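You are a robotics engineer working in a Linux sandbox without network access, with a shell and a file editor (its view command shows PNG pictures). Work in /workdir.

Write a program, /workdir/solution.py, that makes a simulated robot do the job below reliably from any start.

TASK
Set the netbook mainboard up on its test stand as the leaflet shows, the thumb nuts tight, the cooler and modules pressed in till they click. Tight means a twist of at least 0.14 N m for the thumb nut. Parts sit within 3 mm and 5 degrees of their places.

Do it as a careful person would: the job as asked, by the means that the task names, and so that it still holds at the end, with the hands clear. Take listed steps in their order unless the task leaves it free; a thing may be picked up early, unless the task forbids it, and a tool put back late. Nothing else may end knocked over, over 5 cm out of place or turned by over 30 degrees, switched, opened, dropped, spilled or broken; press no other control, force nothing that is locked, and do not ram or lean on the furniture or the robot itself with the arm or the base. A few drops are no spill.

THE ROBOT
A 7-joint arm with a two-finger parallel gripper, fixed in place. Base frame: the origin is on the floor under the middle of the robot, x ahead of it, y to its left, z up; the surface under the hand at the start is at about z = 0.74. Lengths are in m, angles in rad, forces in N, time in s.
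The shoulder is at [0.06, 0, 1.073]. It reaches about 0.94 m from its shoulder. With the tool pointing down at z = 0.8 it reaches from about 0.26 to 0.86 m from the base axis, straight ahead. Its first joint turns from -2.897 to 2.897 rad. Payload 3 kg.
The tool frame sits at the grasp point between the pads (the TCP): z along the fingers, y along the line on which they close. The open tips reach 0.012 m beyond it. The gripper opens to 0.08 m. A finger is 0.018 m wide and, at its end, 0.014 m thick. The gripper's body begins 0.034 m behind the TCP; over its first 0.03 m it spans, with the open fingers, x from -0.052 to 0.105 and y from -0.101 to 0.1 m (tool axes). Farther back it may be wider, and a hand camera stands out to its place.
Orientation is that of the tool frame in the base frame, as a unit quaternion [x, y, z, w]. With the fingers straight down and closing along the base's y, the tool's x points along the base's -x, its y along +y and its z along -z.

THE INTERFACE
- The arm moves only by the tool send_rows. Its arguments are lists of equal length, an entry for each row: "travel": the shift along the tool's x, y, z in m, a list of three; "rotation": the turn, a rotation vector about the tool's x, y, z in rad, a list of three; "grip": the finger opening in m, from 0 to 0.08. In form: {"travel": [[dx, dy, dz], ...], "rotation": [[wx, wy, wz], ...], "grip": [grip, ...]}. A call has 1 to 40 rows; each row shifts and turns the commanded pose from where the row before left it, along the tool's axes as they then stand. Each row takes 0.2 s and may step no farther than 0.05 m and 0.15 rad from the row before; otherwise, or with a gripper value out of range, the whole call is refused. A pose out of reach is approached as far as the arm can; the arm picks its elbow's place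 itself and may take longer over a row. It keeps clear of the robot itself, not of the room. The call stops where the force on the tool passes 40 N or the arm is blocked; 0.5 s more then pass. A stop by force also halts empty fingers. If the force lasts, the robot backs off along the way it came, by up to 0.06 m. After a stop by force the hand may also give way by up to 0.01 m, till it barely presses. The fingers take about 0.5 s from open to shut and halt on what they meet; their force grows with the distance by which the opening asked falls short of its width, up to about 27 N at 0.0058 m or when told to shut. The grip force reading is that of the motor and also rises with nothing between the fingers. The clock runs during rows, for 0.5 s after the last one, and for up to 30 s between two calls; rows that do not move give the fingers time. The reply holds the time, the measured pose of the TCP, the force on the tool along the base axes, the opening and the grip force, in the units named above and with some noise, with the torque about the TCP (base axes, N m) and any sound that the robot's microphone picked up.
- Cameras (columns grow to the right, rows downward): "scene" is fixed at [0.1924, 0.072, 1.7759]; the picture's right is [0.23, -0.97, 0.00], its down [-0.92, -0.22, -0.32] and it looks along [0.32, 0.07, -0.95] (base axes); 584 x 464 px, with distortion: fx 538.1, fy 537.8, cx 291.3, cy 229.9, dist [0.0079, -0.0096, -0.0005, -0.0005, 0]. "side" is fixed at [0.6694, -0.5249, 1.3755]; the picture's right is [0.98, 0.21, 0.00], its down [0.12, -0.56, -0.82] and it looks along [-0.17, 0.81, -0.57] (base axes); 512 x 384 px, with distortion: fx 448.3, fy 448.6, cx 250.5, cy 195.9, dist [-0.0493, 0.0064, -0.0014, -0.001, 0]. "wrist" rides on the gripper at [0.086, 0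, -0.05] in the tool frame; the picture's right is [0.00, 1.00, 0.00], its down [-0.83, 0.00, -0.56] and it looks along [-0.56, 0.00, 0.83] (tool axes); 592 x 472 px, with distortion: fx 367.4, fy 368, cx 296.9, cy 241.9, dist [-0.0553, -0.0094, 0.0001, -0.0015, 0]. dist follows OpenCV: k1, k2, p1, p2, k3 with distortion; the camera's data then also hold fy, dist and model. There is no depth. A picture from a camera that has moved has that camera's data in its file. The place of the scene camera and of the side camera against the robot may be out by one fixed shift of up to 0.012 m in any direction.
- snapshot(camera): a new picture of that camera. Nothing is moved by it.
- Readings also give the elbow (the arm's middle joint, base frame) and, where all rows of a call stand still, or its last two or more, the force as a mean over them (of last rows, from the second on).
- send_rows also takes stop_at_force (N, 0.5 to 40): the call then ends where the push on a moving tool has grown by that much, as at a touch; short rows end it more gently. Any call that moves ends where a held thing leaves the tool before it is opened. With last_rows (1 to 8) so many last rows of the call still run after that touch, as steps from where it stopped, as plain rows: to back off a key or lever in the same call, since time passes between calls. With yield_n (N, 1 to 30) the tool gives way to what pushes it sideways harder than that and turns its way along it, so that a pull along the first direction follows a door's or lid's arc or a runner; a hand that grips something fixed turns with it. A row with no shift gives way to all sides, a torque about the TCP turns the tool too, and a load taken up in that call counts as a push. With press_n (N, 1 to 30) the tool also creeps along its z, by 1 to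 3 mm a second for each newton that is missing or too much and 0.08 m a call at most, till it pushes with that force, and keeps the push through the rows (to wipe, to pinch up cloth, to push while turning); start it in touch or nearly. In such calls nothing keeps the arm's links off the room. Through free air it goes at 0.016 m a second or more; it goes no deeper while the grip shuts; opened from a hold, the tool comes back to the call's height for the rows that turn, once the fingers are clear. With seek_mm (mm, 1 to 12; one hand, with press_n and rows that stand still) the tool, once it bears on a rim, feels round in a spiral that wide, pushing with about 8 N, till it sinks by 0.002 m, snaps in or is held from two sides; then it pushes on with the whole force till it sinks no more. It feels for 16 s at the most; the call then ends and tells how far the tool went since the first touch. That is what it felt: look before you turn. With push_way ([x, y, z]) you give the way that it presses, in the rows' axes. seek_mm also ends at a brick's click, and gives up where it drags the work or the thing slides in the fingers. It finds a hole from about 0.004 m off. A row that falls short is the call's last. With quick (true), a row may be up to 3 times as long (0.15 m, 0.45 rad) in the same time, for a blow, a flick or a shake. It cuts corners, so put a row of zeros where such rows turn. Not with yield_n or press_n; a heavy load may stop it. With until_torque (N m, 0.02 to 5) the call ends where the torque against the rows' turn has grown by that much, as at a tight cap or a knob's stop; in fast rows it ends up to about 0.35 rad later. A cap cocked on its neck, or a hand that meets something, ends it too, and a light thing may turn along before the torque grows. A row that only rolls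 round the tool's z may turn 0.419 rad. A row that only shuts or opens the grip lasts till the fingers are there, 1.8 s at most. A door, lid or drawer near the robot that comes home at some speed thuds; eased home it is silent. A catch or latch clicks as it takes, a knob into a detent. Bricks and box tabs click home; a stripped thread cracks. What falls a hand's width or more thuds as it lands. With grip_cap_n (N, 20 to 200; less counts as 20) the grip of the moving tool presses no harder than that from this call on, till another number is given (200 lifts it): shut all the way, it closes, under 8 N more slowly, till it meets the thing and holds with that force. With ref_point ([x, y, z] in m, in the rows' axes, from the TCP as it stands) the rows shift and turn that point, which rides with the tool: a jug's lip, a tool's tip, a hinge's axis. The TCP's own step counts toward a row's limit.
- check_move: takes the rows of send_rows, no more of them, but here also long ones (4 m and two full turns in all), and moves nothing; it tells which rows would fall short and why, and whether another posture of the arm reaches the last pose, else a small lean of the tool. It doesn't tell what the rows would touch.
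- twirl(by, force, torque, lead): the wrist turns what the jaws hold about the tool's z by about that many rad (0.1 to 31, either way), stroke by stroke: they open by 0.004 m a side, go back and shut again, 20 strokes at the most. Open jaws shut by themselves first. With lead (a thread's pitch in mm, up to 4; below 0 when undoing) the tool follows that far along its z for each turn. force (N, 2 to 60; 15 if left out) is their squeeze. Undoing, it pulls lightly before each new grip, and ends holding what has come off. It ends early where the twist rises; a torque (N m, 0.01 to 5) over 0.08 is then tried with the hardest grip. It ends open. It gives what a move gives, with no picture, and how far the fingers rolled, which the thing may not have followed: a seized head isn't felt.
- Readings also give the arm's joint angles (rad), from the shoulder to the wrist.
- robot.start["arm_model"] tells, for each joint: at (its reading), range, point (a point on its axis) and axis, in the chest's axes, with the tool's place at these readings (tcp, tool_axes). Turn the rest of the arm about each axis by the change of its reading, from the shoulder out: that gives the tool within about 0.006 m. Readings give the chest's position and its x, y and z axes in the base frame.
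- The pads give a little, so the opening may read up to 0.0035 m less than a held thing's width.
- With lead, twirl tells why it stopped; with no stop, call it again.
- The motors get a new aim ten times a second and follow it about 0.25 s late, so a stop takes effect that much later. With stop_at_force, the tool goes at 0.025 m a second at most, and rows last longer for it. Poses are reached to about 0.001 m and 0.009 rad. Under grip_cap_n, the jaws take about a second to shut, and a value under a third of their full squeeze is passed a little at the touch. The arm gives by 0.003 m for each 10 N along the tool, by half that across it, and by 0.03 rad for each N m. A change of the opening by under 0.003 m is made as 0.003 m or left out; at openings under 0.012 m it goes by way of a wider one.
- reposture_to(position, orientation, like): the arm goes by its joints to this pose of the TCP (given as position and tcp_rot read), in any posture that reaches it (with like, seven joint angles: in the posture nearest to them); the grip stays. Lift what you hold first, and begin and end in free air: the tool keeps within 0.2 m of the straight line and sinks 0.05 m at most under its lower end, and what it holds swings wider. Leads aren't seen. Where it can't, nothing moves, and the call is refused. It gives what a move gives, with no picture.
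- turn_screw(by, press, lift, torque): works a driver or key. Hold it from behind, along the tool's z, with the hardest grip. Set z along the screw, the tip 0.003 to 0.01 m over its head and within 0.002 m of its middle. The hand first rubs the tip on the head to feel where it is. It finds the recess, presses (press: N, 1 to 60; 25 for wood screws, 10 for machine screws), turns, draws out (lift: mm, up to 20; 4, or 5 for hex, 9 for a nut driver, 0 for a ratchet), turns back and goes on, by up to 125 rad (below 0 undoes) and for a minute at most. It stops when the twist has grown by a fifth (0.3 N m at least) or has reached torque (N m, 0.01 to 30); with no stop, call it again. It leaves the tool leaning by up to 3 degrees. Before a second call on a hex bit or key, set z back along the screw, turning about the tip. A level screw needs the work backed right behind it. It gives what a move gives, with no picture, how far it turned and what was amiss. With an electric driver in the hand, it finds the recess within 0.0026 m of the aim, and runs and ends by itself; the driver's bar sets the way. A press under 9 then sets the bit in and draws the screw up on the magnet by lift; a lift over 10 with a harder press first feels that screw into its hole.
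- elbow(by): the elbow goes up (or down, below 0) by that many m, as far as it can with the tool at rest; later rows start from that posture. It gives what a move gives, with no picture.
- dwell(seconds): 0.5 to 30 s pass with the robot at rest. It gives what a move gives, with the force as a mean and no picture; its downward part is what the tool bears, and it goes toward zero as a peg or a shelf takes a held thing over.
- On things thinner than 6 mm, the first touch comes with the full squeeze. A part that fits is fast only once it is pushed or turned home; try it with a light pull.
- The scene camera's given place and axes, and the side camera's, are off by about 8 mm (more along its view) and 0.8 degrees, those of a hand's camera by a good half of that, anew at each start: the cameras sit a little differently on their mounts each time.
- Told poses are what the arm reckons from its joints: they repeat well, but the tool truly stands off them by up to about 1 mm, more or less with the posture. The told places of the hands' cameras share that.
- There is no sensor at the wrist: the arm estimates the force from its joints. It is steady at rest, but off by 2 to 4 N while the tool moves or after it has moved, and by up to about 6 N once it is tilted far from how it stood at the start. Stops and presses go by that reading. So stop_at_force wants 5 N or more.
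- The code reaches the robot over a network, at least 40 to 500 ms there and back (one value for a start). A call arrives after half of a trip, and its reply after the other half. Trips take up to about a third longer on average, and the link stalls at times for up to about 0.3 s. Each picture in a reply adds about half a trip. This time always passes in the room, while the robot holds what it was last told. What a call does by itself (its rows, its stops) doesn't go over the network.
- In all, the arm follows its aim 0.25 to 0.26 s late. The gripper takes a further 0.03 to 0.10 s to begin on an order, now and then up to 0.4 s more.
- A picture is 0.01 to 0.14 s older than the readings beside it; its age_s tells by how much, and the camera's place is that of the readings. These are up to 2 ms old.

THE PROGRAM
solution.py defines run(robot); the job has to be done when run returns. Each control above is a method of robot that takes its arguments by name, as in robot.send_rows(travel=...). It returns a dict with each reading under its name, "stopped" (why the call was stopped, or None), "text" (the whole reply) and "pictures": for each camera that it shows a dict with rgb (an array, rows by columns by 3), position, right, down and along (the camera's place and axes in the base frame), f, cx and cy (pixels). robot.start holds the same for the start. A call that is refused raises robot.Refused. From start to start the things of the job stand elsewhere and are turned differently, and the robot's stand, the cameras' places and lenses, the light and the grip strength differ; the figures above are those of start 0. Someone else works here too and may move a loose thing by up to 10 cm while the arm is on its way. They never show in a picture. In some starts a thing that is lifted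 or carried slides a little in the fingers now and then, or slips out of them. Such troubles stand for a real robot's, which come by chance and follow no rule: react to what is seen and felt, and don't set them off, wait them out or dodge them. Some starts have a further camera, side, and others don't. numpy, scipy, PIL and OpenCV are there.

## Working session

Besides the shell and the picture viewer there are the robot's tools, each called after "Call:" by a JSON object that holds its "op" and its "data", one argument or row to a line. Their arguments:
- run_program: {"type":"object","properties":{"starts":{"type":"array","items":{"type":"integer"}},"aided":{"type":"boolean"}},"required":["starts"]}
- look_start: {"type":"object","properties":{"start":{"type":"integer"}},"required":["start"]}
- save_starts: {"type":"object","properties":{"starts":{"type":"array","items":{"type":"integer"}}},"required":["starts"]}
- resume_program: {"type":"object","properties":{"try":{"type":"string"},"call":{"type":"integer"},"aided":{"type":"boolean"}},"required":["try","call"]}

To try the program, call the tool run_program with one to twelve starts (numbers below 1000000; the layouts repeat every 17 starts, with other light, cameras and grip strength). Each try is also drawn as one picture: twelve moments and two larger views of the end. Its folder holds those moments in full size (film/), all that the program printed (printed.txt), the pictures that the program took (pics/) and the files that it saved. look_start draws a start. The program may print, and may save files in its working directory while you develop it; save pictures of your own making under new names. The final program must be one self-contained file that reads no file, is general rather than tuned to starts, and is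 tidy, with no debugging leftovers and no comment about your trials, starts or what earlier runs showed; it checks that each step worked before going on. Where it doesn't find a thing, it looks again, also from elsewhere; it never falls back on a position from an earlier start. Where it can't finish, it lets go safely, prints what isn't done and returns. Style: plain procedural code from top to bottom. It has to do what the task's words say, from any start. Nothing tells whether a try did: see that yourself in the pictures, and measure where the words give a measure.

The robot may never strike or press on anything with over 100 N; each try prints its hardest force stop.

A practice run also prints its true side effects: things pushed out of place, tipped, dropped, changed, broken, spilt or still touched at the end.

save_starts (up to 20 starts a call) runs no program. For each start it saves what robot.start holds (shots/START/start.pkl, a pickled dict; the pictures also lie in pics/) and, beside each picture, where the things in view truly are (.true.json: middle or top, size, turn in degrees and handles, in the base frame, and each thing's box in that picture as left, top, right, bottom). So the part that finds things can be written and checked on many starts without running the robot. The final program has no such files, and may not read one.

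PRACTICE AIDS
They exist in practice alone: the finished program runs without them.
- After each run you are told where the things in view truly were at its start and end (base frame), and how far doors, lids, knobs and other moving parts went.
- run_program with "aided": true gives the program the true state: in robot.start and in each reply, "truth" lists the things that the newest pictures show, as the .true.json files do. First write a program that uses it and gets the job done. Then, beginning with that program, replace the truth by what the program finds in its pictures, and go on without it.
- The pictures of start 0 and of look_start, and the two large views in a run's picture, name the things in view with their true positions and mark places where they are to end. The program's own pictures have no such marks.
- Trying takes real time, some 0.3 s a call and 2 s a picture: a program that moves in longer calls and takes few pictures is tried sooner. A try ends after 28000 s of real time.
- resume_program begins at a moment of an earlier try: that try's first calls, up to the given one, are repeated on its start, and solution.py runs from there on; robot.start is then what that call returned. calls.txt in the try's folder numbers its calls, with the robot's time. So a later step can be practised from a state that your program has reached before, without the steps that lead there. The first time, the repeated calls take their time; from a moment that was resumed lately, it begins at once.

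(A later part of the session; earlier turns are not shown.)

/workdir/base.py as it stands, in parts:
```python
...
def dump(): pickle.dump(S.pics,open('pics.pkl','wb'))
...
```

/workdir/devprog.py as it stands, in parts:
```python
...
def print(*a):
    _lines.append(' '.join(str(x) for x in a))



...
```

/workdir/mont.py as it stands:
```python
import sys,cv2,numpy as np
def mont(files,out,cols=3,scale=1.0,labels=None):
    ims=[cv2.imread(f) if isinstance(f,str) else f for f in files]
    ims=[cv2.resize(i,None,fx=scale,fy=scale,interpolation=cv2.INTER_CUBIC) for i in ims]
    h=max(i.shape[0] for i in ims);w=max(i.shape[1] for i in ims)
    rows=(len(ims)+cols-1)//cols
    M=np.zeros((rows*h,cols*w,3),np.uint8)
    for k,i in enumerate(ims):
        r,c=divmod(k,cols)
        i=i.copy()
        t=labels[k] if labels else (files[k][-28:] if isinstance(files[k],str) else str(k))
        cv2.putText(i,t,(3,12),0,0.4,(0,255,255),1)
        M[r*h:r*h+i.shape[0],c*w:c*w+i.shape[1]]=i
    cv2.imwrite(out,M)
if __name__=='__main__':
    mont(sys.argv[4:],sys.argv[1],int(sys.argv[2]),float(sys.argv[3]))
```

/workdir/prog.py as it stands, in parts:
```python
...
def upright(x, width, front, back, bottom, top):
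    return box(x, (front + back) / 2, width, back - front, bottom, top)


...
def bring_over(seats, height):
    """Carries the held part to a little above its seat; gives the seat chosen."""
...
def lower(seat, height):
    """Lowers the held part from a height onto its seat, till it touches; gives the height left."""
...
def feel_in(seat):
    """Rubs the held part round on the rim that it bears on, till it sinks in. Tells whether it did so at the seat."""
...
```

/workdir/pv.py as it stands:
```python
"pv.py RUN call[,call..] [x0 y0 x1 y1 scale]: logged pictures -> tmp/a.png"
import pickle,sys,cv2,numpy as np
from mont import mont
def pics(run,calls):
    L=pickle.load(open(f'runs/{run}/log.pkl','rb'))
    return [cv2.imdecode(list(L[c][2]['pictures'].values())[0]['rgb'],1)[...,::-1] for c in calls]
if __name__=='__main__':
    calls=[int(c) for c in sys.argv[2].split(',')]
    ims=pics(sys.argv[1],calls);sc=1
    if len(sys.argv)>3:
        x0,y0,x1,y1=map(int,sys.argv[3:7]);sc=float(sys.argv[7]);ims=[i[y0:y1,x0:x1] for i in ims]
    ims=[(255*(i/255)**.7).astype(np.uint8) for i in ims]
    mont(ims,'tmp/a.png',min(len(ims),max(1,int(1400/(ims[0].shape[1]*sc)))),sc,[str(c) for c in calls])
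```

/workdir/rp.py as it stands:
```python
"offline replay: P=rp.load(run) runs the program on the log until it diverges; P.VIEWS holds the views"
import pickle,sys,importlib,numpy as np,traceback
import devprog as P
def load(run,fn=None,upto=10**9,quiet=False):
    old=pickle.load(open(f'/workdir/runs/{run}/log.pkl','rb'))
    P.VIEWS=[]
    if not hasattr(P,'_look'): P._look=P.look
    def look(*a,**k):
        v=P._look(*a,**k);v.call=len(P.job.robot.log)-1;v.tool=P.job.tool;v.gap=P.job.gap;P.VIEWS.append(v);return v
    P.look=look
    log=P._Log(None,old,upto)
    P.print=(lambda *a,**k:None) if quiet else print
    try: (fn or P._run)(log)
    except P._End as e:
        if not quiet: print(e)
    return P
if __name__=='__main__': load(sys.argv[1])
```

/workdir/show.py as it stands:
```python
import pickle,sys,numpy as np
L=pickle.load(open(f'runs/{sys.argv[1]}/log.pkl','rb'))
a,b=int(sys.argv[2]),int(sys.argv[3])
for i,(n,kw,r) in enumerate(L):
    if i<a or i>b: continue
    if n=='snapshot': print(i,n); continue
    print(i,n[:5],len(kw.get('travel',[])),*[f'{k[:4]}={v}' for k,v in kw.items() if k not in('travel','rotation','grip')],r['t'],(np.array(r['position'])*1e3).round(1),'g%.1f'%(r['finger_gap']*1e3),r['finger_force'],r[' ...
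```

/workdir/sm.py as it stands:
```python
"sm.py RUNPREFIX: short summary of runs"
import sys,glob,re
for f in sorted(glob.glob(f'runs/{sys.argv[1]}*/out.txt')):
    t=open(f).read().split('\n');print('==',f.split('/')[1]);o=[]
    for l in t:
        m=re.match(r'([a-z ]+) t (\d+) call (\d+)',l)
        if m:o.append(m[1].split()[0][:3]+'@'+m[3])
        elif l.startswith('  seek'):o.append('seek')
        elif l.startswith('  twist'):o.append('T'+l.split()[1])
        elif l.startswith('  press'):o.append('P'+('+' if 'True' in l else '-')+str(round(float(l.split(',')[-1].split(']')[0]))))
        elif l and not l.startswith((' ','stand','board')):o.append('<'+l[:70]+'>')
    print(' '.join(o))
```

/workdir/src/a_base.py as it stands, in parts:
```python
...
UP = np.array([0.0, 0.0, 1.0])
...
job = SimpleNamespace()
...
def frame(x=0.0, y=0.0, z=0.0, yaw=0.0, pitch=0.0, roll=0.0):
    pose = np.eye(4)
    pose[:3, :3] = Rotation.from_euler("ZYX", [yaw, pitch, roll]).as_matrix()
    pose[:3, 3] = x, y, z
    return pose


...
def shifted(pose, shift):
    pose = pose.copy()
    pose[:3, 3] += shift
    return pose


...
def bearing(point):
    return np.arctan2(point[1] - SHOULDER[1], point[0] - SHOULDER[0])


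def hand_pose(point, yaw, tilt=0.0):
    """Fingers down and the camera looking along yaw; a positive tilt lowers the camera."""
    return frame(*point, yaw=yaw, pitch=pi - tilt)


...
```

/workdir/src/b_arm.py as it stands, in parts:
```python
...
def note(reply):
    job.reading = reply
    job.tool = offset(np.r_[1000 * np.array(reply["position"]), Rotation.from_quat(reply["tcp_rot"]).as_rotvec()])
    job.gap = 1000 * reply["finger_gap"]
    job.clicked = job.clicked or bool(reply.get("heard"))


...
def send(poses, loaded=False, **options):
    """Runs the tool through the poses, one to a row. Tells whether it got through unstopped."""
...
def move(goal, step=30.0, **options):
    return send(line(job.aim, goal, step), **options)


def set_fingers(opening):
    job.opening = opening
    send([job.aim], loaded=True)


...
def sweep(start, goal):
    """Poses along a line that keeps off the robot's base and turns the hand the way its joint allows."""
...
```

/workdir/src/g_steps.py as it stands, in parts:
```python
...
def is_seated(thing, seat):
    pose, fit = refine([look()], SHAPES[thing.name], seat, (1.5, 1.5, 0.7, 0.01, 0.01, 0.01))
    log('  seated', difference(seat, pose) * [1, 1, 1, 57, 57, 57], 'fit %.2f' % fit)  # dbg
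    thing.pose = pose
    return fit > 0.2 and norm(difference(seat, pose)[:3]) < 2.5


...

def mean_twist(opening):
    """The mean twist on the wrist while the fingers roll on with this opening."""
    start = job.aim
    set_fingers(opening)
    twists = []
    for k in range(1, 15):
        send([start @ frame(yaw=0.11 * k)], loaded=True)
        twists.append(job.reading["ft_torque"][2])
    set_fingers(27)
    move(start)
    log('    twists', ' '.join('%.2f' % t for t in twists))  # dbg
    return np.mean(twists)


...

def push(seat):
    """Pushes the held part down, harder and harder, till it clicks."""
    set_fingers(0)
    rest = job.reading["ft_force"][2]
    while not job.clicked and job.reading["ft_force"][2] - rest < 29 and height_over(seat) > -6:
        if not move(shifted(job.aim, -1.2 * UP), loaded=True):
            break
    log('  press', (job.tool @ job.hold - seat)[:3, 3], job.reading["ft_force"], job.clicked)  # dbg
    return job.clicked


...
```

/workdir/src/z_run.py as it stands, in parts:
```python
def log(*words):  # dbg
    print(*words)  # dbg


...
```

```bash
cd /workdir; python3 sm.py 022; for s in 19 20 22; do echo == $s; grep -E "twist|twirl|seek|did not|seated.*fit 0.[012]" runs/022_start$s/out.txt | cut -c1-125 | head -34; done
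```

```text
== 022_start19
spa@47 spa@64 spa@81 seek spa@99 boa@134 nut@151 T0.11 T0.18 nut@243 T0.20 nut@298 T0.06 T0.09 T0.08 T0.06 <the nut did not go home 461> nut@477 seek <the nut did not go home 491> <Not finished: the nut did not go home>
== 022_start20
spa@45 spa@62 <the spacer slipped out of the fingers 70> spa@78 spa@95 boa@112 nut@129 T0.10 T0.13 T0.13 T0.08 <the nut did not go home 290> nut@306 seek <the nut did not go home 320> <Not finished: the nut did not go home>
== 022_start22
spa@47 spa@64 seek spa@82 spa@101 boa@118 nut@135 T0.14 nut@188 T0.05 T0.01 T-0.01 T0.06 <the nut did not go home 351> nut@369 seek <the nut did not go home 385> <Not finished: the nut did not go home>
== 19
  seek [-0.5 -0.1  0.3] stopped in row 2: it sank and bears again, or is held from two sides; the commanded pose is now the m
  twirl [ 0.1 -0.2 19.9] 20.4 30.3 None None
  twirl [-0.5 -0.9 18.6] 37.5 29.4 the twist at the wrist rose to the torque asked for None
    twists -0.12 0.22 0.20 0.30 0.35 0.31 0.07 0.13 0.10 0.24 0.47 0.26 0.17 0.07
    twists 0.02 0.04 0.03 -0.06 -0.02 0.06 0.14 0.18 0.29 0.20 0.12 0.09 0.18 0.03
  twist 0.11
  twirl [-0.4 -0.2 17.1] 41.1 30.900000000000002 the twist at the wrist rose to the torque asked for None
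    twists 0.21 0.29 0.16 -0.02 0.16 0.24 0.06 0.32 0.24 0.06 0.16 0.31 0.23 -0.11
    twists -0.05 0.08 0.05 0.01 0.05 0.08 0.09 0.02 -0.05 -0.11 -0.08 -0.12 -0.01 -0.12
  twist 0.18
  twirl [-0.3 -0.7 20.5] 18.9 31.2 None None
  twirl [-0.2 -0.6 18.4] 37.7 30.599999999999998 None None
  twirl [-0.3 -0.1 19. ] 44.1 30.0 the twist at the wrist rose to the torque asked for None
    twists 0.33 0.43 0.28 0.37 0.13 0.25 0.13 0.12 0.23 0.40 0.13 -0.05 0.01 0.15
    twists 0.11 -0.05 -0.11 -0.11 -0.17 0.04 0.02 0.10 0.03 -0.08 0.01 0.11 0.02 0.20
  twist 0.20
  twirl [ 0.5  0.9 21.1] 19.2 30.599999999999998 None None
  twirl [ 0.2 -0.4 18.6] 38.0 29.4 None None
  twirl [-0.6 -0.5 18.9] 39.0 29.7 the twist at the wrist rose to the torque asked for None
    twists 0.01 -0.01 -0.07 0.08 0.19 0.17 0.50 0.28 0.16 -0.02 -0.13 0.19 0.33 0.22
    twists 0.01 -0.07 0.10 0.04 0.09 0.12 0.01 0.07 0.11 0.28 0.15 0.03 0.01 0.07
  twist 0.06
  twirl [-0.1 -0.  18. ] 41.4 29.4 the twist at the wrist rose to the torque asked for None
    twists 0.18 0.34 0.20 0.28 0.13 -0.05 -0.02 0.25 0.28 0.04 0.22 0.15 0.30 0.43
    twists -0.04 0.18 0.07 0.08 0.00 0.16 0.14 0.13 0.11 0.14 0.09 0.15 0.06 0.16
  twist 0.09
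  twirl [-0.3 -0.  18.1] 43.2 30.599999999999998 the twist at the wrist rose to the torque asked for None
    twists 0.17 0.37 0.19 0.14 0.09 -0.11 0.05 0.30 0.26 0.33 0.14 0.02 0.08 0.28
    twists 0.15 0.09 0.14 0.04 0.12 0.08 0.01 0.12 0.16 0.18 0.14 -0.05 0.05 -0.03
  twist 0.08
  twirl [-0.2 -0.3 19.1] 48.4 30.900000000000002 None None
    twists -0.01 0.36 0.32 0.35 -0.06 0.04 -0.18 0.17 0.29 0.26 0.24 -0.03 -0.03 0.20
    twists 0.06 0.22 0.18 0.06 0.03 0.04 -0.02 0.10 0.11 -0.01 0.12 0.02 0.03 0.14
  twist 0.06
== 20
  twirl [ 0.9  0.8 23.6] 17.5 30.8 None None
  twirl [ 0.8  1.1 22.5] 33.3 30.599999999999998 None None
  twirl [ 1.   1.3 22. ] 40.0 30.4 the twist at the wrist rose to the torque asked for None
    twists -0.18 0.08 0.34 0.23 0.13 0.11 0.07 0.07 -0.01 0.20 0.26 0.12 0.13 0.08
    twists 0.11 0.05 -0.03 -0.02 0.08 -0.02 0.05 -0.04 -0.02 -0.03 -0.01 0.06 0.04 -0.02
  twist 0.10
  twirl [ 1.1  0.9 17.1] 41.1 30.4 the twist at the wrist rose to the torque asked for None
    twists 0.21 0.13 0.07 0.12 0.30 0.31 0.23 0.09 0.12 -0.05 0.21 0.12 0.10 0.12
    twists 0.05 0.00 0.07 0.05 -0.02 0.00 0.01 0.04 -0.06 0.01 0.07 0.03 0.10 -0.04
  twist 0.13
  twirl [ 0.8  0.5 18. ] 49.1 30.599999999999998 None None
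    twists 0.34 0.14 0.14 0.02 0.18 0.31 0.33 0.13 0.12 0.06 0.23 0.29 0.23 0.07
    twists 0.10 0.10 -0.02 0.08 0.07 -0.01 0.08 0.11 -0.01 0.04 0.08 0.07 0.09 0.03
  twist 0.13
  twirl [ 1.3  0.7 18.4] 50.2 29.4 the twist at the wrist rose to the torque asked for None
    twists 0.32 0.14 0.05 0.04 0.13 0.28 0.04 0.29 0.01 -0.14 0.17 0.30 0.18 0.13
    twists 0.04 0.00 0.04 0.05 0.03 0.11 -0.01 0.13 0.06 0.01 0.11 0.01 0.15 0.06
  twist 0.08
the nut did not go home 290
  seek [-4.2  3.5 11.7] None [-3.5, -5.2, 9.4]
the nut did not go home 320
Not finished: the nut did not go home
== 22
  seek [0.6 0.9 3.5] stopped in row 2: it sank and bears again, or is held from two sides; the commanded pose is now the meas
  twirl [ 0.2 -0.5 21.7] 17.5 30.5 None None
  twirl [ 0.5  0.3 19.2] 36.3 29.5 None None
  twirl [ 0.8 -0.2 19. ] 44.3 29.5 None None
    twists 0.05 0.13 -0.12 0.06 0.26 0.18 0.35 0.18 0.08 0.13 -0.14 0.16 0.25 0.16
    twists -0.03 -0.02 -0.03 -0.01 -0.09 -0.05 -0.04 0.03 0.14 0.10 0.00 0.01 -0.11 -0.14
  twist 0.14
  twirl [ 0.4 -0.3 21. ] 18.9 31.0 None None
  twirl [ 0.5 -0.5 18.9] 37.7 30.5 None None
  twirl [ 0.1  0.7 20.4] 42.9 30.0 None None
    twists 0.00 0.15 0.06 0.03 0.10 -0.07 0.11 0.11 0.30 0.11 0.02 -0.05 -0.06 0.14
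    twists 0.04 0.03 -0.08 0.02 -0.01 0.02 0.05 0.03 0.00 0.12 -0.02 0.03 0.03 -0.07
  twist 0.05
  twirl [-0.7  1.2 20.4] 50.9 30.5 None None
    twists 0.07 0.14 0.22 0.14 0.18 0.01 0.13 0.19 0.19 0.19 0.19 0.04 -0.08 0.03
    twists -0.08 0.02 0.06 0.07 -0.05 0.01 -0.09 0.00 0.00 0.00 0.24 0.53 0.67 0.06
  twist 0.01
  twirl [-0.7  0.2 20.8] 57.3 31.5 the twist at the wrist rose to the torque asked for None
    twists -0.10 0.04 0.14 0.13 0.16 0.14 0.12 0.03 0.28 0.30 -0.01 0.07 -0.05 0.08
    twists 0.06 0.09 0.01 -0.10 0.00 -0.03 -0.05 -0.05 -0.07 0.05 0.32 0.48 0.62 0.11
  twist -0.01
  twirl [-0.2  0.1 19.4] 61.0 80.0 the twist at the wrist rose to the torque asked for None
    twists 0.15 0.03 0.09 0.33 0.24 0.16 0.07 0.04 0.12 0.18 0.24 0.21 -0.06 -0.04
    twists 0.03 0.00 0.12 -0.06 0.04 0.01 0.19 0.04 0.10 0.12 0.17 0.01 0.08 0.12
  twist 0.06
the nut did not go home 351
  seek [-5.9 -0.7  7.8] None [2.2, -2.5, 8.9]
the nut did not go home 385
Not finished: the nut did not go home
```

```bash
cd /workdir
python3 - <<'E'
p='/workdir/src/g_steps.py';s=open(p).read()
a=s.index('def mean_twist');b=s.index('def push(')
s=s[:a]+'''def peak_twist(opening):
    """The twist that the wrist reaches while the fingers roll on with this opening."""
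    start, twists = job.aim, []
    set_fingers(opening)
    for k in range(1, 15):
        send([start @ frame(yaw=0.11 * k)], loaded=True)
        twists.append(job.reading["ft_torque"][2])
    set_fingers(24)
    move(start)
    log('    twists', ' '.join('%.2f' % t for t in twists))  # dbg
    return np.percentile(twists, 85)


def tighten(seat):
    """Runs the nut down its thread, then turns with the full grip till the twist shows that it is tight."""
    rolled = 0.0
    for _ in range(6):
        note(job.robot.twirl(by=float(np.clip(42 - rolled, 8, 31)), force=15, torque=0.2, lead=0.8))
        job.aim, job.opening = job.tool, 24
        rolled += job.reading["fingers rolled"]
        log('  twirl', (job.tool - seat)[:3, 3], round(rolled, 1), job.gap, job.reading["stopped"], job.reading.get("heard"))  # dbg
        down = job.reading["stopped"] or rolled > 40
        point = (seat[:3, 3] + job.tool[:3, 3]) / 2
        point[2] = seat[2, 3] + 19 + (0 if down else max(0, 40 - rolled) * 0.8 / (2 * pi))
        set_fingers(24)
        send(sweep(job.aim, hand_pose(point, bearing(point) + 0.8)))
        for _ in range(3 if down else 0):
            twist = peak_twist(0) - peak_twist(24)
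            log('  twist %.2f' % twist)  # dbg
            if twist >= 0.14:
                return True
    return False


def screw_on(seats):
    """Sets a nut on its stud and turns it tight."""
    seat = bring_over(seats, 6.5)
    if lower(seat, 6.5) > 5.2 and not feel_in(seat):
        return False
    nut, job.held = job.held, None
    job.things.append(nut)
    tight = tighten(seat)
    move(shifted(job.aim, 55 * UP), 8)
    return is_seated(nut, seat) and tight


'''+s[b:]
open(p,'w').write(s)
E
./build
```

```text
(no output)
```

Call:
{"op": "run_program", "data": {
  "starts": [19,22],
  "aided": true
}}

```text
start 19: the program ran to its end; ended at 1807 s after 764 calls; force stops 1, the hardest at 40 N; side effects: mb radio is still touched; picture: runs/023_start19/film.png
truly, at the start (base frame, m): nylon spacer middle [0.579, 0.645, 0.746], turned -56.0 degrees; nylon spacer middle [0.333, 0.305, 0.746], turned 55.0 degrees; nylon spacer middle [0.528, 0.133, 0.746], turned 63.0 degrees; nylon spacer middle [0.494, 0.582, 0.746], turned -89.0 degrees; netbook mainboard middle [0.406, 0.405, 0.769], turned -14.0 degrees; thumb nut middle [0.471, 0.267, 0.746], turned 169.0 degrees; thumb nut middle [0.687, 0.412, 0.746], turned -81.0 degrees; thumb nut middle [0.672, 0.081, 0.746], turned -98.0 degrees; thumb nut middle [0.567, 0.224, 0.746], turned 135.0 degrees; copper heat sink middle [0.709, 0.027, 0.751], turned -93.0 degrees; clip-on fan middle [0.608, 0.137, 0.747], turned 76.0 degrees; memory module middle [0.808, 0.233, 0.759], turned -134.0 degrees; memory module middle [0.783, 0.207, 0.759], turned -134.0 degrees; drive card middle [0.738, 0.198, 0.765], turned -44.0 degrees; radio card middle [0.776, 0.163, 0.759],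 turned -44.0 degrees; fault code display middle [0.714, 0.172, 0.761], turned -44.0 degrees
truly, at the end (base frame, m): nylon spacer middle [0.522, 0.36, 0.754], turned -71.0 degrees; nylon spacer middle [0.615, 0.267, 0.754], turned 43.0 degrees; nylon spacer middle [0.675, 0.326, 0.754], turned 78.0 degrees; nylon spacer middle [0.581, 0.42, 0.754], turned -102.0 degrees; netbook mainboard middle [0.598, 0.343, 0.766], turned -45.0 degrees; thumb nut middle [0.581, 0.419, 0.768], turned -141.0 degrees; thumb nut middle [0.674, 0.326, 0.768], turned -137.0 degrees; thumb nut middle [0.521, 0.36, 0.768], turned -68.0 degrees; thumb nut middle [0.614, 0.267, 0.768], turned 158.0 degrees; copper heat sink middle [0.581, 0.36, 0.775], turned -45.0 degrees; clip-on fan middle [0.581, 0.36, 0.788], turned 135.0 degrees; memory module middle [0.631, 0.326, 0.777], turned -45.0 degrees; memory module middle [0.616, 0.341, 0.777], turned -45.0 degrees; drive card middle [0.611, 0.389, 0.783], turned -45.0 degrees; radio card middle [0.546, 0.32, 0.834], turned -46.0 degrees; fault code display middle [0.714, 0.171, 0.761], turned -44.0 degrees
the radio card did not go home 764
Not finished: the radio card did not go home
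Not finished: the radio card did not go home

start 22: the program ran to its end; ended at 1320 s after 576 calls; force stops 1, the hardest at 44 N; side effects: mb radio is still touched; picture: runs/023_start22/film.png
truly, at the start (base frame, m): nylon spacer middle [0.335, 0.223, 0.746], turned 83.0 degrees; nylon spacer middle [0.474, 0.415, 0.746], turned 156.0 degrees; nylon spacer middle [0.304, 0.394, 0.746], turned -129.0 degrees; nylon spacer middle [0.363, 0.263, 0.746], turned -49.0 degrees; netbook mainboard middle [0.407, 0.484, 0.769], turned -45.0 degrees; thumb nut middle [0.411, 0.316, 0.746], turned 21.0 degrees; thumb nut middle [0.552, 0.048, 0.746], turned -41.0 degrees; thumb nut middle [0.643, -0.033, 0.746], turned 121.0 degrees; thumb nut middle [0.573, -0.017, 0.746], turned 90.0 degrees; copper heat sink middle [0.829, 0.147, 0.751], turned 5.0 degrees; clip-on fan middle [0.732, 0.018, 0.747], turned 122.0 degrees; memory module middle [0.763, 0.224, 0.759], turned -135.0 degrees; memory module middle [0.738, 0.199, 0.759], turned -135.0 degrees; drive card middle [0.693, 0.191, 0.765], turned -46.0 degrees; radio card middle [0.73, 0.154, 0.759], turned -45.0 degrees; fault code display middle [0.667, 0.166, 0.761], turned -45.0 degrees
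truly, at the end (base frame, m): nylon spacer middle [0.579, 0.232, 0.754], turned 46.0 degrees; nylon spacer middle [0.639, 0.291, 0.754], turned 66.0 degrees; nylon spacer middle [0.486, 0.324, 0.754], turned -141.0 degrees; nylon spacer middle [0.546, 0.384, 0.754], turned -49.0 degrees; netbook mainboard middle [0.563, 0.307, 0.766], turned -45.0 degrees; thumb nut middle [0.639, 0.291, 0.768], turned -7.0 degrees; thumb nut middle [0.545, 0.384, 0.768], turned 35.0 degrees; thumb nut middle [0.646, -0.057, 0.746], turned -100.0 degrees; thumb nut middle [0.579, 0.231, 0.768], turned 79.0 degrees; copper heat sink middle [0.546, 0.324, 0.775], turned -46.0 degrees; clip-on fan middle [0.546, 0.324, 0.789], turned -134.0 degrees; memory module middle [0.596, 0.291, 0.777], turned -45.0 degrees; memory module middle [0.581, 0.306, 0.777], turned -45.0 degrees; drive card middle [0.576, 0.354, 0.783], turned -45.0 degrees; radio card middle [0.505, 0.287, 0.837], turned -49.0 degrees; fault code display middle [0.665, 0.164, 0.761], turned -45.0 degrees
the nut slipped out of the fingers 348
the radio card did not go home 576
Not finished: the radio card did not go home
Not finished: the radio card did not go home
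```

```bash
cd /workdir && python3 sm.py 023
```

```text
== 023_start19
spa@47 spa@64 spa@81 spa@98 boa@133 nut@150 T0.06 T0.10 T0.05 T0.32 nut@317 T0.09 T0.14 nut@411 T0.13 T0.24 nut@502 seek T0.28 hea@569 P+19 fan@597 P+25 mem@627 P+24 mem@657 P+25 dri@686 P+8 rad@708 seek P-28 seek P--1 seek P-32 <the radio card did not go home 764> <Not finished: the radio card did not go home>
== 023_start22
spa@47 spa@66 spa@83 spa@100 boa@117 nut@134 T0.20 nut@189 T0.21 nut@246 T0.13 T0.15 nut@338 <the nut slipped out of the fingers 348> hea@364 P+21 fan@389 P-30 seek P+3 mem@429 P+29 mem@460 P+28 dri@488 P+10 rad@510 P-32 seek P-38 seek P-9 <the radio card did not go home 576> <Not finished: the radio card did not go home>
```

```bash
cd /workdir
for s in 19 22; do echo == $s; awk '/^board \[/{f=1} f' runs/023_start$s/out.txt | grep -v -E "sight|close" | sed 's/stopped in row 2: //; s/the commanded pose is now the measured one//' | cut -c1-150 ; done | head -120
```

```text
== 19
board [ 0.3  0.5 -0.4  0.   0.  -0.4] 0.4228796077412057
heat sink t 1480 call 569
  grasp tilt 0.0 spin -0.10 open 52 direct True q [0.431, 0.681, -0.422, 1.806, 0.387, 0.738, -0.143]
  gap 39.9 20.8 [ 0.1 -0.1 -0.5  0.  -0.2  0. ]
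  hold near [-0.8  0.1  0.5 -0.1 -0.6  0.1] 0.73 far [-3.4  0.  -1.5 -0.  13.9  0.1] 0.69
  lower err [-0.1 -0.2] end [0.1 0.5 1.5] F [-0.6, 1.5, 2.4] False
  press [0.3 0.4 0.1] [-6.6, -2.6, 19.4] True
  seated [-0.   0.5  1.  -0.3 -0.2  0. ] fit 0.77
fan t 1527 call 597
  grasp tilt 0.0 spin -0.50 open 57 direct True q [0.44, 0.447, -0.188, 2.154, 0.152, 0.559, 0.387]
  gap 44.4 17.5 [ 0.1  0.1  0.3  0.1 -0.2  0.3]
  hold near [-0.6 -0.1  0.3  0.1  0.   0.1] 0.33 far [-0.8 -0.1  0.4  0.1 -0.   0.1] 0.33
  lower err [-0.3 -0.5] end [0.1 0.3 1.5] F [-1.0, 1.7, 0.4] True
  press [0.1 0.1 0.3] [-10.5, -5.4, 24.7] True
  seated [ 0.1  0.5  0.9  0.4 -0.2 -0. ] fit 0.31
memory module t 1573 call 627
  grasp tilt 0.0 spin 0.53 open 80 direct True q [0.222, 0.902, 0.068, 1.326, -0.033, 0.878, -0.524]
  gap 67.2 18.4 [ 0.1 -0.2  0.5 -0.2 -0.2 -0.3]
  hold near [-0.1 -0.4  0.3 -0.3 -1.2  0. ] 0.47 far [ 5.4 -0.1  3.9  0.  13.  -0.9] 0.45
  lower err [ 0.1 -0.2] end [-0.4  0.4  0.9] F [-2.8, 2.9, 3.6] False
  press [-0.5  0.3 -0.4] [-10.8, -2.0, 24.5] True
  seated [ 0.1  0.2  0.2  0.3  0.  -0.1] fit 0.37
memory module t 1618 call 657
  grasp tilt 0.0 spin 0.50 open 80 direct True q [0.372, 1.031, -0.124, 1.091, 0.155, 0.986, -0.576]
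  gap 67.5 18.2 [ 0.1 -0.2  1.1 -0.3 -0.3 -0.2]
  hold near [ 0.  -0.5 -0.5 -0.1 -0.  -0.2] 0.57 far [ 0.2 -0.5 -0.5 -0.1 -0.2 -0.1] 0.57
  lower err [-0.1  0.5] end [-0.1  0.   0.9] F [-1.0, 2.4, 0.5] True
  press [ 0.1 -0.1 -0.3] [-10.2, -2.1, 24.8] True
  seated [-0.1 -0.4  0.1 -0.2 -0.  -0. ] fit 0.41
drive card t 1661 call 686
  grasp tilt 0.0 spin 0.52 open 34 direct True q [0.389, 0.756, -0.129, 1.599, 0.169, 0.752, -0.625]
  gap 21.9 18.0 [-0.   0.6  0.5 -0.   0.1 -0.2]
  hold near [ 1.2 -0.  -1.3  0.1  0.9 -0.2] 0.34 far [ -1.4  -0.   -1.5   0.1 -12.4  -0.5] 0.38
  lower err [0.7 0.1] end [-0.4  0.1  1.4] F [0.2, 2.7, 1.4] True
  press [0.  0.2 0.2] [-4.4, 0.4, 7.7] True
  seated [-0.1  0.6  0.3  1.6 -0.   0.2] fit 0.55
radio card t 1700 call 708
  grasp tilt 0.0 spin 0.58 open 34 direct True q [0.293, 0.853, -0.094, 1.417, 0.14, 0.845, -0.665]
  gap 21.6 18.2 [ 0.1  0.2 -0.6  0.2 -0.2 -0.3]
  hold near [ 0.2 -0.4 -0.3  0.2  1.1 -0.2] 0.29 far [ 1.9 -0.3 -2.2  0.1 -6.7 -0.2] 0.43
  lower err [0.  0.6] end [-0.  -0.3  6.6] F [-0.6, 2.0, 0.2] True
  seek [-0.8 -2.7  0.2] it sank and bears again, or is held from two sides;  [-1.2, 2.5, -1.2]
  press [ 2.   0.2 -0.4] [-1.7, 0.7, 27.9] False
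  hold near [ 1.8  0.1 -0.6  0.1  2.5 -0.4] 0.42 far [ 1.9  0.1 -0.7  0.1  3.7 -0.3] 0.44
  lower err [0.2 0.6] end [-0.2 -0.4  0.7] F [-4.5, -0.9, 4.8] False
  seek [ -8.4 -16.  -10.8] it sank and bears again, or is held from two sides;  [-1.3, 0.3, -0.5]
  press [ -8.3 -15.8 -10.8] [-0.9, 0.3, -1.0] False
  hold near [ 0.9  0.2 -0.3  0.1  1.5 -0.5] 0.48 far [-3.7  0.3  2.7 -0.   8.6 -0.3] 0.51
  lower err [-0.4  0.1] end [-0.1 -0.9  0.4] F [-2.3, 1.1, 3.3] False
  seek [-2.9 -8.4 -4.1] the force on the tool passed its limit at 40 N (the readings are from after the stop);  [-0.1, 0.2, 1.0]
  press [-2.9 -8.1 -4.6] [-12.8, -10.3, 31.6] False
  hold near [ 0.3 -0.1 -0.   0.1  0.9 -0.2] 0.48 far [-5.7  0.   4.2  0.1 11.5 -0.1] 0.52
the radio card did not go home 764
Not finished: the radio card did not go home
== 22
board [ 0.7  0.1 -0.6  0.   0.  -0.3] 0.44308666272801067
heat sink t 982 call 364
  grasp tilt 0.0 spin 1.47 open 52 direct True q [0.145, 1.093, 0.08, 0.967, -0.082, 1.086, -1.438]
  gap 40.0 21.4 [ 0.  -0.3 -0.3 -0.1 -0.1  0. ]
  hold near [-0.5 -0.   0.1 -0.  -0.8 -0.3] 0.73 far [-0.5 -0.1  0.2 -0.  -0.9 -0.3] 0.73
  lower err [0.2 0. ] end [0.7 0.5 1.3] F [3.6, 1.4, 4.4] False
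  press [0.8 0.8 0.3] [-4.6, -3.1, 21.1] True
  seated [ 0.3 -1.7 -0.9 -1.7 -0.2 -0.2] fit 0.82
fan t 1020 call 389
  grasp tilt 0.0 spin -1.05 open 57 direct True q [0.304, 0.714, -0.312, 1.703, 0.29, 0.775, 0.883]
  gap 44.5 19.1 [-0.5  0.   0.2  0.1 -0.2  0.2]
  hold near [ 0.1  0.3 -0.   0.1 -0.2 -0.1] 0.36 far [ 0.1  0.3 -0.   0.1 -0.2 -0.1] 0.36
  lower err [0.8 0.3] end [0.1 0.7 3. ] F [-1.2, -0.3, -0.5] True
  press [0.3 0.9 1.3] [-11.3, -6.6, 29.5] False
  hold near [-0.   0.2 -0.4 -0.1  2.9  0.2] 0.36 far [ 0.2  0.2 -0.6  0.   3.4  0.2] 0.37
  lower err [ 0.  -0.1] end [-0.3  0.2  2. ] F [-0.4, -0.1, 0.2] True
  seek [-0.7 -0.3  1.8] it sank and bears again, or is held from two sides;  [0.9, 0.0, 4.4]
  press [-0.7 -0.   1.9] [1.0, 0.2, 2.8] True
  seated [ 1.  -0.2  2.2  0.1 -0.3 -0.2] fit 0.32
memory module t 1085 call 429
  grasp tilt 0.0 spin 0.49 open 80 direct True q [0.197, 0.759, 0.096, 1.592, -0.061, 0.756, -0.471]
  gap 67.5 19.4 [ 0.  -1.3  1.3 -0.5 -0.  -0.2]
  hold near [-0.7 -0.1  0.7 -0.2 -1.7 -0.3] 0.54 far [-0.7 -0.2  0.7 -0.2 -1.8 -0.4] 0.54
  lower err [0. 0.] end [0.2 0.4 0.9] F [-0.3, 1.6, 3.2] True
  press [ 0.1  0.2 -0.6] [-12.8, -5.3, 28.7] True
  seated [ 0.   0.6  0.3  1.1  0.1 -0. ] fit 0.42
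memory module t 1127 call 460
  grasp tilt 0.0 spin 0.47 open 80 direct True q [0.346, 0.848, -0.061, 1.424, 0.101, 0.826, -0.532]
  gap 67.3 19.4 [ 0.   0.2 -0.1 -0.3 -0.   0. ]
  hold near [-0.2  0.1 -0.5 -0.7  0.2  0.3] 0.59 far [ 6.6 -0.1 -0.2 -1.  14.4 -1.1] 0.59
  lower err [0. 0.] end [0.2 0.2 1.2] F [1.1, 0.6, 3.3] True
  press [-0.  -0.  -0.2] [-8.5, -4.7, 27.5] True
  seated [ 0.3  0.9  0.2  0.8 -0.2 -0.1] fit 0.46
drive card t 1167 call 488
  grasp tilt 0.0 spin 0.48 open 34 direct True q [0.321, 0.634, -0.033, 1.817, 0.068, 0.649, -0.534]
  gap 22.0 20.2 [-0.   0.  -0.  -0.2  0.1 -0.1]
  hold near [-0.7 -0.5  0.7  0.  -1.5  0.1] 0.46 far [ 2.8  0.2 -0.7 -0.1  6.  -0.3] 0.48
  lower err [ 0.  -0.1] end [0.7 0.8 0.3] F [2.6, 3.0, 4.5] False
  press [ 0.7  0.4 -1.4] [1.6, 1.1, 10.4] True
  seated [ 0.3  1.2 -0.2  1.5 -1.  -0.4] fit 0.56
radio card t 1203 call 510
  grasp tilt 0.0 spin 0.55 open 34 direct True q [0.264, 0.705, -0.047, 1.684, 0.089, 0.717, -0.618]
  gap 22.0 19.9 [-0.   0.5 -0.2  0.   0.  -0.1]
  hold near [-0.2 -0.  -0.7  0.  -0.4 -0.5] 0.29 far [ 1.4 -0.2 -2.4  0.  -2.1 -0.2] 0.43
  lower err [-0.3 -0.1] end [-0.7 -0.7  0.7] F [2.7, -2.3, 1.5] True
  press [ 2.7  2.4 -3. ] [0.5, -1.9, 31.7] False
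  hold near [-0.7 -0.3  0.2 -0.  -1.   0.1] 0.24 far [ -1.6   0.   -1.9  -0.1 -14.    0.1] 0.55
  lower err [ 0.  -0.1] end [-0.   0.1 -1.6] F [2.0, -0.1, 1.4] False
  seek [ 4.3  7.5 -4.2] None [3.6, 0.2, 7.5]
  press [ 4.7  7.9 -4.8] [-7.4, -5.3, 37.9] False
  hold near [ 0.3  0.   0.2  0.1  0.3 -0.2] 0.52 far [ 0.5  0.   0.1  0.1  0.2 -0.2] 0.52
  lower err [ 0.4 -0. ] end [-0.7 -0.4 -1.5] F [1.0, 0.4, 1.0] False
  seek [-4.9 -2.  -1.9] None [-1.9, 4.8, 12.2]
  press [-4.6 -1.7 -2.1] [-2.2, -0.8, 8.9] False
  hold near [-0.1  0.  -0.2 -0.   0.   0.1] 0.54 far [ 0.5  0.  -0.6  0.  -0.4  0.1] 0.54
the radio card did not go home 576
Not finished: the radio card did not go home
```

```bash
cd /workdir && python3 - <<'E'
import pickle
for s,a,b in ((19,627,730),(22,389,430)):
    L=pickle.load(open(f'runs/023_start{s}/log.pkl','rb'))
    print([i for i in range(a,b) if L[i][0]=='snapshot'],[(i,L[i][2]['heard']) for i in range(a,b) if L[i][2].get('heard')])
seen={}
for n,k,r in L:
    for t in r.get('truth',[]): seen.setdefault(t['name'],t)
for t in seen.values(): print(t['name'],t['size'],t.get('foot_top_z'),t.get('tilt'))
E
python3 show.py 023_start22 399 424 | cut -c1-120
```

```text
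[628, 631, 638, 656, 658, 661, 666, 685, 687, 690, 695, 707, 709, 712, 717] [(652, 'snap'), (681, 'snap'), (703, 'snap')]
[392, 395, 400, 419, 428] [(423, 'pop'), (426, 'snap')]
nylon spacer [0.013, 0.012, 0.012] [0.74, 0.752] 0
netbook mainboard [0.156, 0.108, 0.013] [0.762, 0.775] 0
thumb nut [0.02, 0.019, 0.013] [0.74, 0.753] 0
copper heat sink [0.04, 0.04, 0.022] [0.74, 0.762] 0
clip-on fan [0.045, 0.045, 0.015] [0.74, 0.755] 0
memory module [0.003, 0.068, 0.03] [0.744, 0.774] 3
drive card [0.022, 0.003, 0.042] [0.744, 0.786] 3
radio card [0.022, 0.003, 0.03] [0.744, 0.774] 3
fault code display [0.022, 0.003, 0.034] [0.744, 0.778] 3
399 send_ 1 stop=8 1045.5 [545.2 324.1 815.6] g44.5 19.4 [1.4, -0.5, 0.7]   
400 snapshot
401 send_ 2 stop=8 1047.1 [545.1 323.1 812.9] g44.5 19.2 [0.4, -0.1, 0.4]   
402 send_ 3 stop=8 1048.4 [545.  323.2 809.7] g44.5 18.9 [0.3, 0.1, 3.0]   
403 send_ 13 stop=7 1051.8 [545.9 324.2 799.1] g44.5 19.3 [-1.2, -0.3, -0.5]  stopped in row 13: the force on the tool c
404 send_ 1 1053.3 [546.1 324.3 800.2] g44.0 32.4 [1.0, 2.2, -0.5]   
405 send_ 1 1054.2 [545.7 323.9 799. ] g44.0 32.1 [-0.7, -0.3, 0.7]   
406 send_ 1 1055.0 [545.7 323.8 798.9] g44.0 32.3 [-0.8, 0.0, 2.7]   
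407 send_ 1 1056.0 [545.8 323.9 798.6] g44.0 32.2 [-2.1, -1.1, 5.6]   
408 send_ 1 1056.8 [545.8 324.1 797.8] g44.0 32.3 [-2.8, -1.0, 7.2]   
409 send_ 1 1057.7 [545.8 324.1 797.7] g44.0 32.3 [-4.0, -1.8, 9.6]   
410 send_ 1 1058.6 [545.9 324.2 797.7] g44.0 32.1 [-5.1, -2.4, 11.9]   
411 send_ 1 1059.5 [545.9 324.2 797.6] g44.0 32.3 [-5.9, -3.0, 14.0]   
412 send_ 1 1060.4 [546.  324.3 797.6] g44.0 32.4 [-6.6, -3.5, 16.2]   
413 send_ 1 1061.3 [546.  324.3 797.6] g44.0 32.0 [-8.0, -4.5, 20.2]   
414 send_ 1 1062.2 [546.  324.3 797.5] g44.0 32.2 [-9.2, -5.2, 22.9]   
415 send_ 1 1063.1 [546.  324.3 797.5] g44.0 31.9 [-10.0, -5.8, 25.2]   
416 send_ 1 1064.0 [546.  324.3 797.5] g44.0 32.3 [-10.5, -6.3, 27.2]   
417 send_ 1 1064.9 [546.  324.3 797.4] g44.0 32.1 [-11.3, -6.6, 29.5]   
418 send_ 7 1067.0 [546.4 323.8 809.8] g44.0 32.4 [2.0, 0.0, 1.5]   
419 snapshot
420 send_ 1 stop=8 1068.4 [546.  322.9 812.4] g44.0 32.1 [0.4, 0.5, -0.7]   
421 send_ 3 stop=8 1069.7 [545.9 323.5 809.3] g44.0 31.8 [0.7, -1.2, 1.3]   
422 send_ 13 stop=7 1073.2 [545.6 323.6 797.6] g44.0 32.3 [-0.4, -0.1, 0.2]  stopped in row 13: the force on the tool ch
423 send_ 2 pres=8 seek=5 push=[0.05120507813671071, 0.001588916359043114, 0.9986868955372438] 1080.3 [545.1 322.9 797.4
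424 send_ 1 1081.2 [545.1 323.2 797.5] g44.0 32.1 [1.0, 0.2, 2.8]   
```

```bash
cd /workdir
python3 pv.py 023_start19 631,638,690,695,712,717 130 200 470 472 1.37
```

```text
(no output)
```

View /workdir/tmp/a.png

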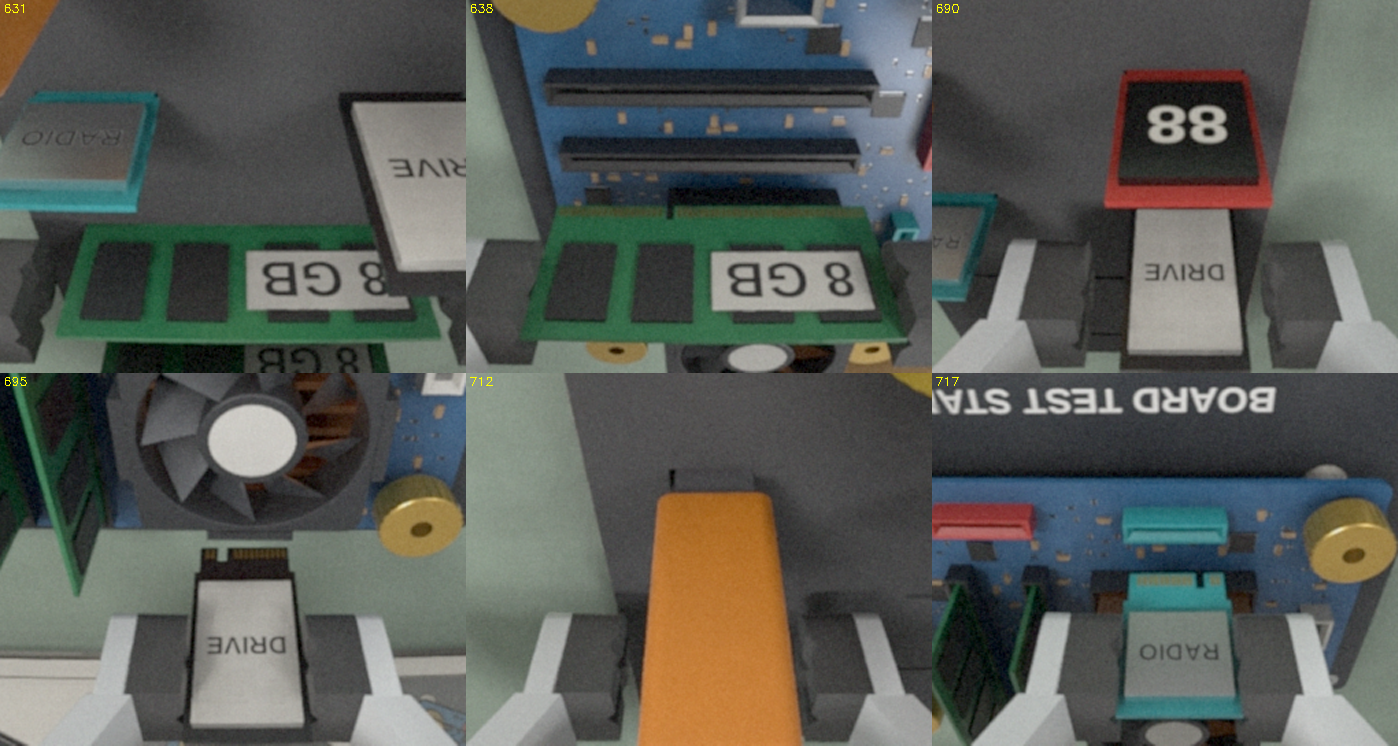

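```bash
cd /workdir && cat > sl.py <<'E'
"sl.py RUNPREFIX..: in-finger slides / slips from aided truth"
import sys,glob,pickle,numpy as np
from scipy.spatial.transform import Rotation as R
for pre in sys.argv[1:]:
  for f in sorted(glob.glob(f'runs/{pre}*/log.pkl')):
    L=pickle.load(open(f,'rb'));ref=None;n=0
    for i,(nm,kw,r) in enumerate(L):
        if 'position' not in r or 'truth' not in r: continue
        p=np.array(r['position'])*1e3;M=R.from_quat(r['tcp_rot']).as_matrix()
        T=[(np.linalg.norm(np.array(t['centre'])*1e3-p),k) for k,t in enumerate(r['truth']) if 'stand' not in t['name']]
        held=r['finger_force']>10 and r['finger_gap']>.005
        if held and ref is None:
            big=abs(r['finger_gap']-.0412)<.0007
            d,k=min([x for x in T if ('mainboard' in r['truth'][x[1]]['name'])==big] or [(99,0)])
            if d>30: continue
            t=r['truth'][k];ref=(t['name'],M.T@(np.array(t['centre'])*1e3-p),t['tilt'],p,i);last=ref[1];lt=t['tilt'];n+=1
        elif ref is not None:
            c=[t for t in r['truth'] if t['name']==ref[0]]
            if not c: 
                if not held: ref=None
                continue
            t=min(c,key=lambda t:np.linalg.norm(np.array(t['centre'])*1e3-p));l=M.T@(np.array(t['centre'])*1e3-p)
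            if not held:
                if 'left' in (r['stopped'] or ''): print(f[5:16],i,'SLIP',ref[0],'after',(p-ref[3]).round(),'lands',(np.array(t['centre'])*1e3-p).round(),'tilt',t['tilt'])
                ref=None;continue
            if np.linalg.norm(l-last)>2 or abs(t['tilt']-lt)>3.5:
                print(f[5:16],i,ref[0],'slide',(l-ref[1]).round(1),'tilt',t['tilt'],'after',(p-ref[3]).round(),'F',r['ft_force'][2]);last=l;lt=t['tilt']
E
python3 sl.py 019 022 023
```

```text
019_start20 125 SLIP netbook mainboard after [ 85. -62.  39.] lands [-49.  42. -47.] tilt 4
019_start20 150 netbook mainboard slide [ 0.5 -0.3 -0.6] tilt 0 after [115. -88.  10.] F 0.4
019_start22 92 SLIP nylon spacer after [-0.  0. 61.] lands [-30. 170. -69.] tilt 0
022_start20 69 SLIP nylon spacer after [65. 32. 42.] lands [-21. -11. -52.] tilt 0
022_start22 74 nylon spacer slide [-0.8  0.  -0.1] tilt 13 after [179. 118.  29.] F 0.6
022_start22 76 nylon spacer slide [-1.9 -0.1 -0.6] tilt 8 after [179. 118.  16.] F 0.8
022_start22 384 thumb nut slide [-0.2  0.6 -4.2] tilt 0 after [-34. 402.  30.] F 8.9
023_start19 516 thumb nut slide [1.9 0.4 1. ] tilt 0 after [-149.  278.   27.] F 0.2
023_start19 718 radio card slide [-0.3 -0.3  0.4] tilt 9 after [-226.  167.   33.] F 0.1
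023_start19 729 radio card slide [0.4 0.1 0.5] tilt 13 after [-226.  166.   17.] F 16.6
023_start19 733 radio card slide [1.7 0.2 0.4] tilt 17 after [-224.  167.   17.] F 24.0
023_start19 748 radio card slide [ 3.3 -0.1 -1. ] tilt 24 after [-226.  161.   11.] F 1.0
023_start22 347 SLIP thumb nut after [-12.  26.  40.] lands [ 16. -50. -54.] tilt 180
023_start22 403 clip-on fan slide [-0.1  0.8  0. ] tilt 4 after [-186.  306.   43.] F -0.5
023_start22 423 clip-on fan slide [-0.4  0.5  0.4] tilt 0 after [-187.  304.   41.] F 4.4
023_start22 498 drive card slide [-0.3 -0.5 -0.4] tilt 1 after [-118.  163.   36.] F 2.0
023_start22 517 radio card slide [-0.3  0.3  0.2] tilt 9 after [-216.  138.   62.] F 2.0
023_start22 531 radio card slide [ 0.7 -0.1  0.2] tilt 13 after [-215.  139.   17.] F 22.1
023_start22 534 radio card slide [ 1.6 -0.  -1.5] tilt 19 after [-213.  141.   15.] F 23.1
023_start22 536 radio card slide [ 3.  -0.  -2.9] tilt 24 after [-212.  142.   14.] F 27.2
023_start22 541 radio card slide [ 2.6 -0.2 -3.3] tilt 39 after [-216.  138.   31.] F 1.5
```

```bash
cd /workdir && cat > t8.py <<'E'
import rp,pickle,numpy as np,devprog as P
from t3 import *
out=[]
for run in ('023_start19','023_start22'):
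    mh=P.measure_hold
    def hook():
        e=P.job.tool@P.job.hold;n=P.job.held.name;mh();v=P.VIEWS[-1];out.append((run,n,v,e))
    P.measure_hold=hook
    rp.load(run,quiet=True);P.measure_hold=mh
pickle.dump(out,open('tmp/holds.pkl','wb'))
print([(r[-2:],n[:4],v.call) for r,n,v,e in out])
E
time python3 t8.py
```

```text
real	0m35.453s
user	0m36.030s
sys	0m1.294s
```

```bash
cd /workdir
python3 - <<'E'
import pickle,numpy as np
for run,a,b,nm in (('022_start22',69,76,'spacer'),('023_start22',512,519,'radio'),('023_start22',344,349,'nut'),('023_start22',397,404,'fan')):
    L=pickle.load(open(f'runs/{run}/log.pkl','rb'))
    for i in range(a,b):
        n,k,r=L[i]
        if 'position' not in r: continue
        p=np.array(r['position'])
        t=min([t for t in r['truth'] if nm in t['name']],key=lambda t:np.linalg.norm(t['centre']-p))
        print(nm,i,len(k.get('grip',[])),(p*1e3).round(),np.degrees(np.arcsin(min(1,2*np.hypot(*r['tcp_rot'][2:])))).round(),r['finger_force'],(np.array(t['centre'])-p).round(4)*1e3,t['tilt'])
E
```

```text
spacer 69 1 [364. 264. 755.] 0.0 18.8 [-0.9 -0.5 -8.4] 0
spacer 70 7 [363. 263. 767.] 0.0 19.3 [-0.4 -0.2 -8.1] 0
spacer 71 22 [546. 384. 792.] 0.0 18.8 [-0.6 -0.5 -8.7] 0
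spacer 72 1 [545. 384. 793.] 0.0 19.2 [-0.3 -0.5 -8.2] 0
spacer 74 4 [543. 382. 784.] 13.0 18.5 [ 1.   1.4 -8.1] 13
spacer 75 3 [543. 381. 782.] 13.0 18.9 [ 0.4  0.8 -8.5] 13
radio 512 2 [728. 153. 814.] 4.0 0.1 [  0.5   2.1 -54.8] 6
radio 513 12 [730. 155. 768.] 4.0 0.2 [-1.4  0.4 -8.7] 6
radio 515 1 [730. 155. 768.] 4.0 19.9 [-1.4 -1.  -9. ] 5
radio 516 7 [730. 155. 780.] 4.0 19.7 [-1.2 -1.1 -8.5] 5
radio 517 30 [515. 293. 830.] 0.0 19.7 [-1.9 -1.  -9.1] 9
radio 518 7 [514. 293. 806.] 0.0 19.7 [-1.4 -1.3 -9.2] 9
nut 345 1 [642. -33. 760.] 0.0 19.6 [  0.9   0.1 -12.8] 0
nut 346 7 [642. -34. 771.] 0.0 19.5 [  0.3  -0.5 -13.4] 0
nut 347 34 [630.  -8. 800.] 0.0 0.2 [ 15.7 -49.5 -53.5] 180
nut 348 16 [629.   3. 892.] 11.0 0.2 [  16.6  -60.2 -145.9] 180
fan 397 6 [732.  18. 768.] 0.0 18.5 [ 0.5 -0.5 -8.9] 0
fan 398 36 [545. 324. 815.] 0.0 19.1 [ 0.6  0.7 -8.8] 0
fan 399 1 [545. 324. 816.] 0.0 19.4 [ 0.8  0.9 -8.6] 0
fan 401 2 [545. 323. 813.] 0.0 19.2 [ 0.9  0.9 -8.9] 0
fan 402 3 [545. 323. 810.] 0.0 18.9 [ 1.   0.8 -8.7] 0
fan 403 13 [546. 324. 799.] 0.0 19.3 [ 0.1  0.8 -8.1] 4
```

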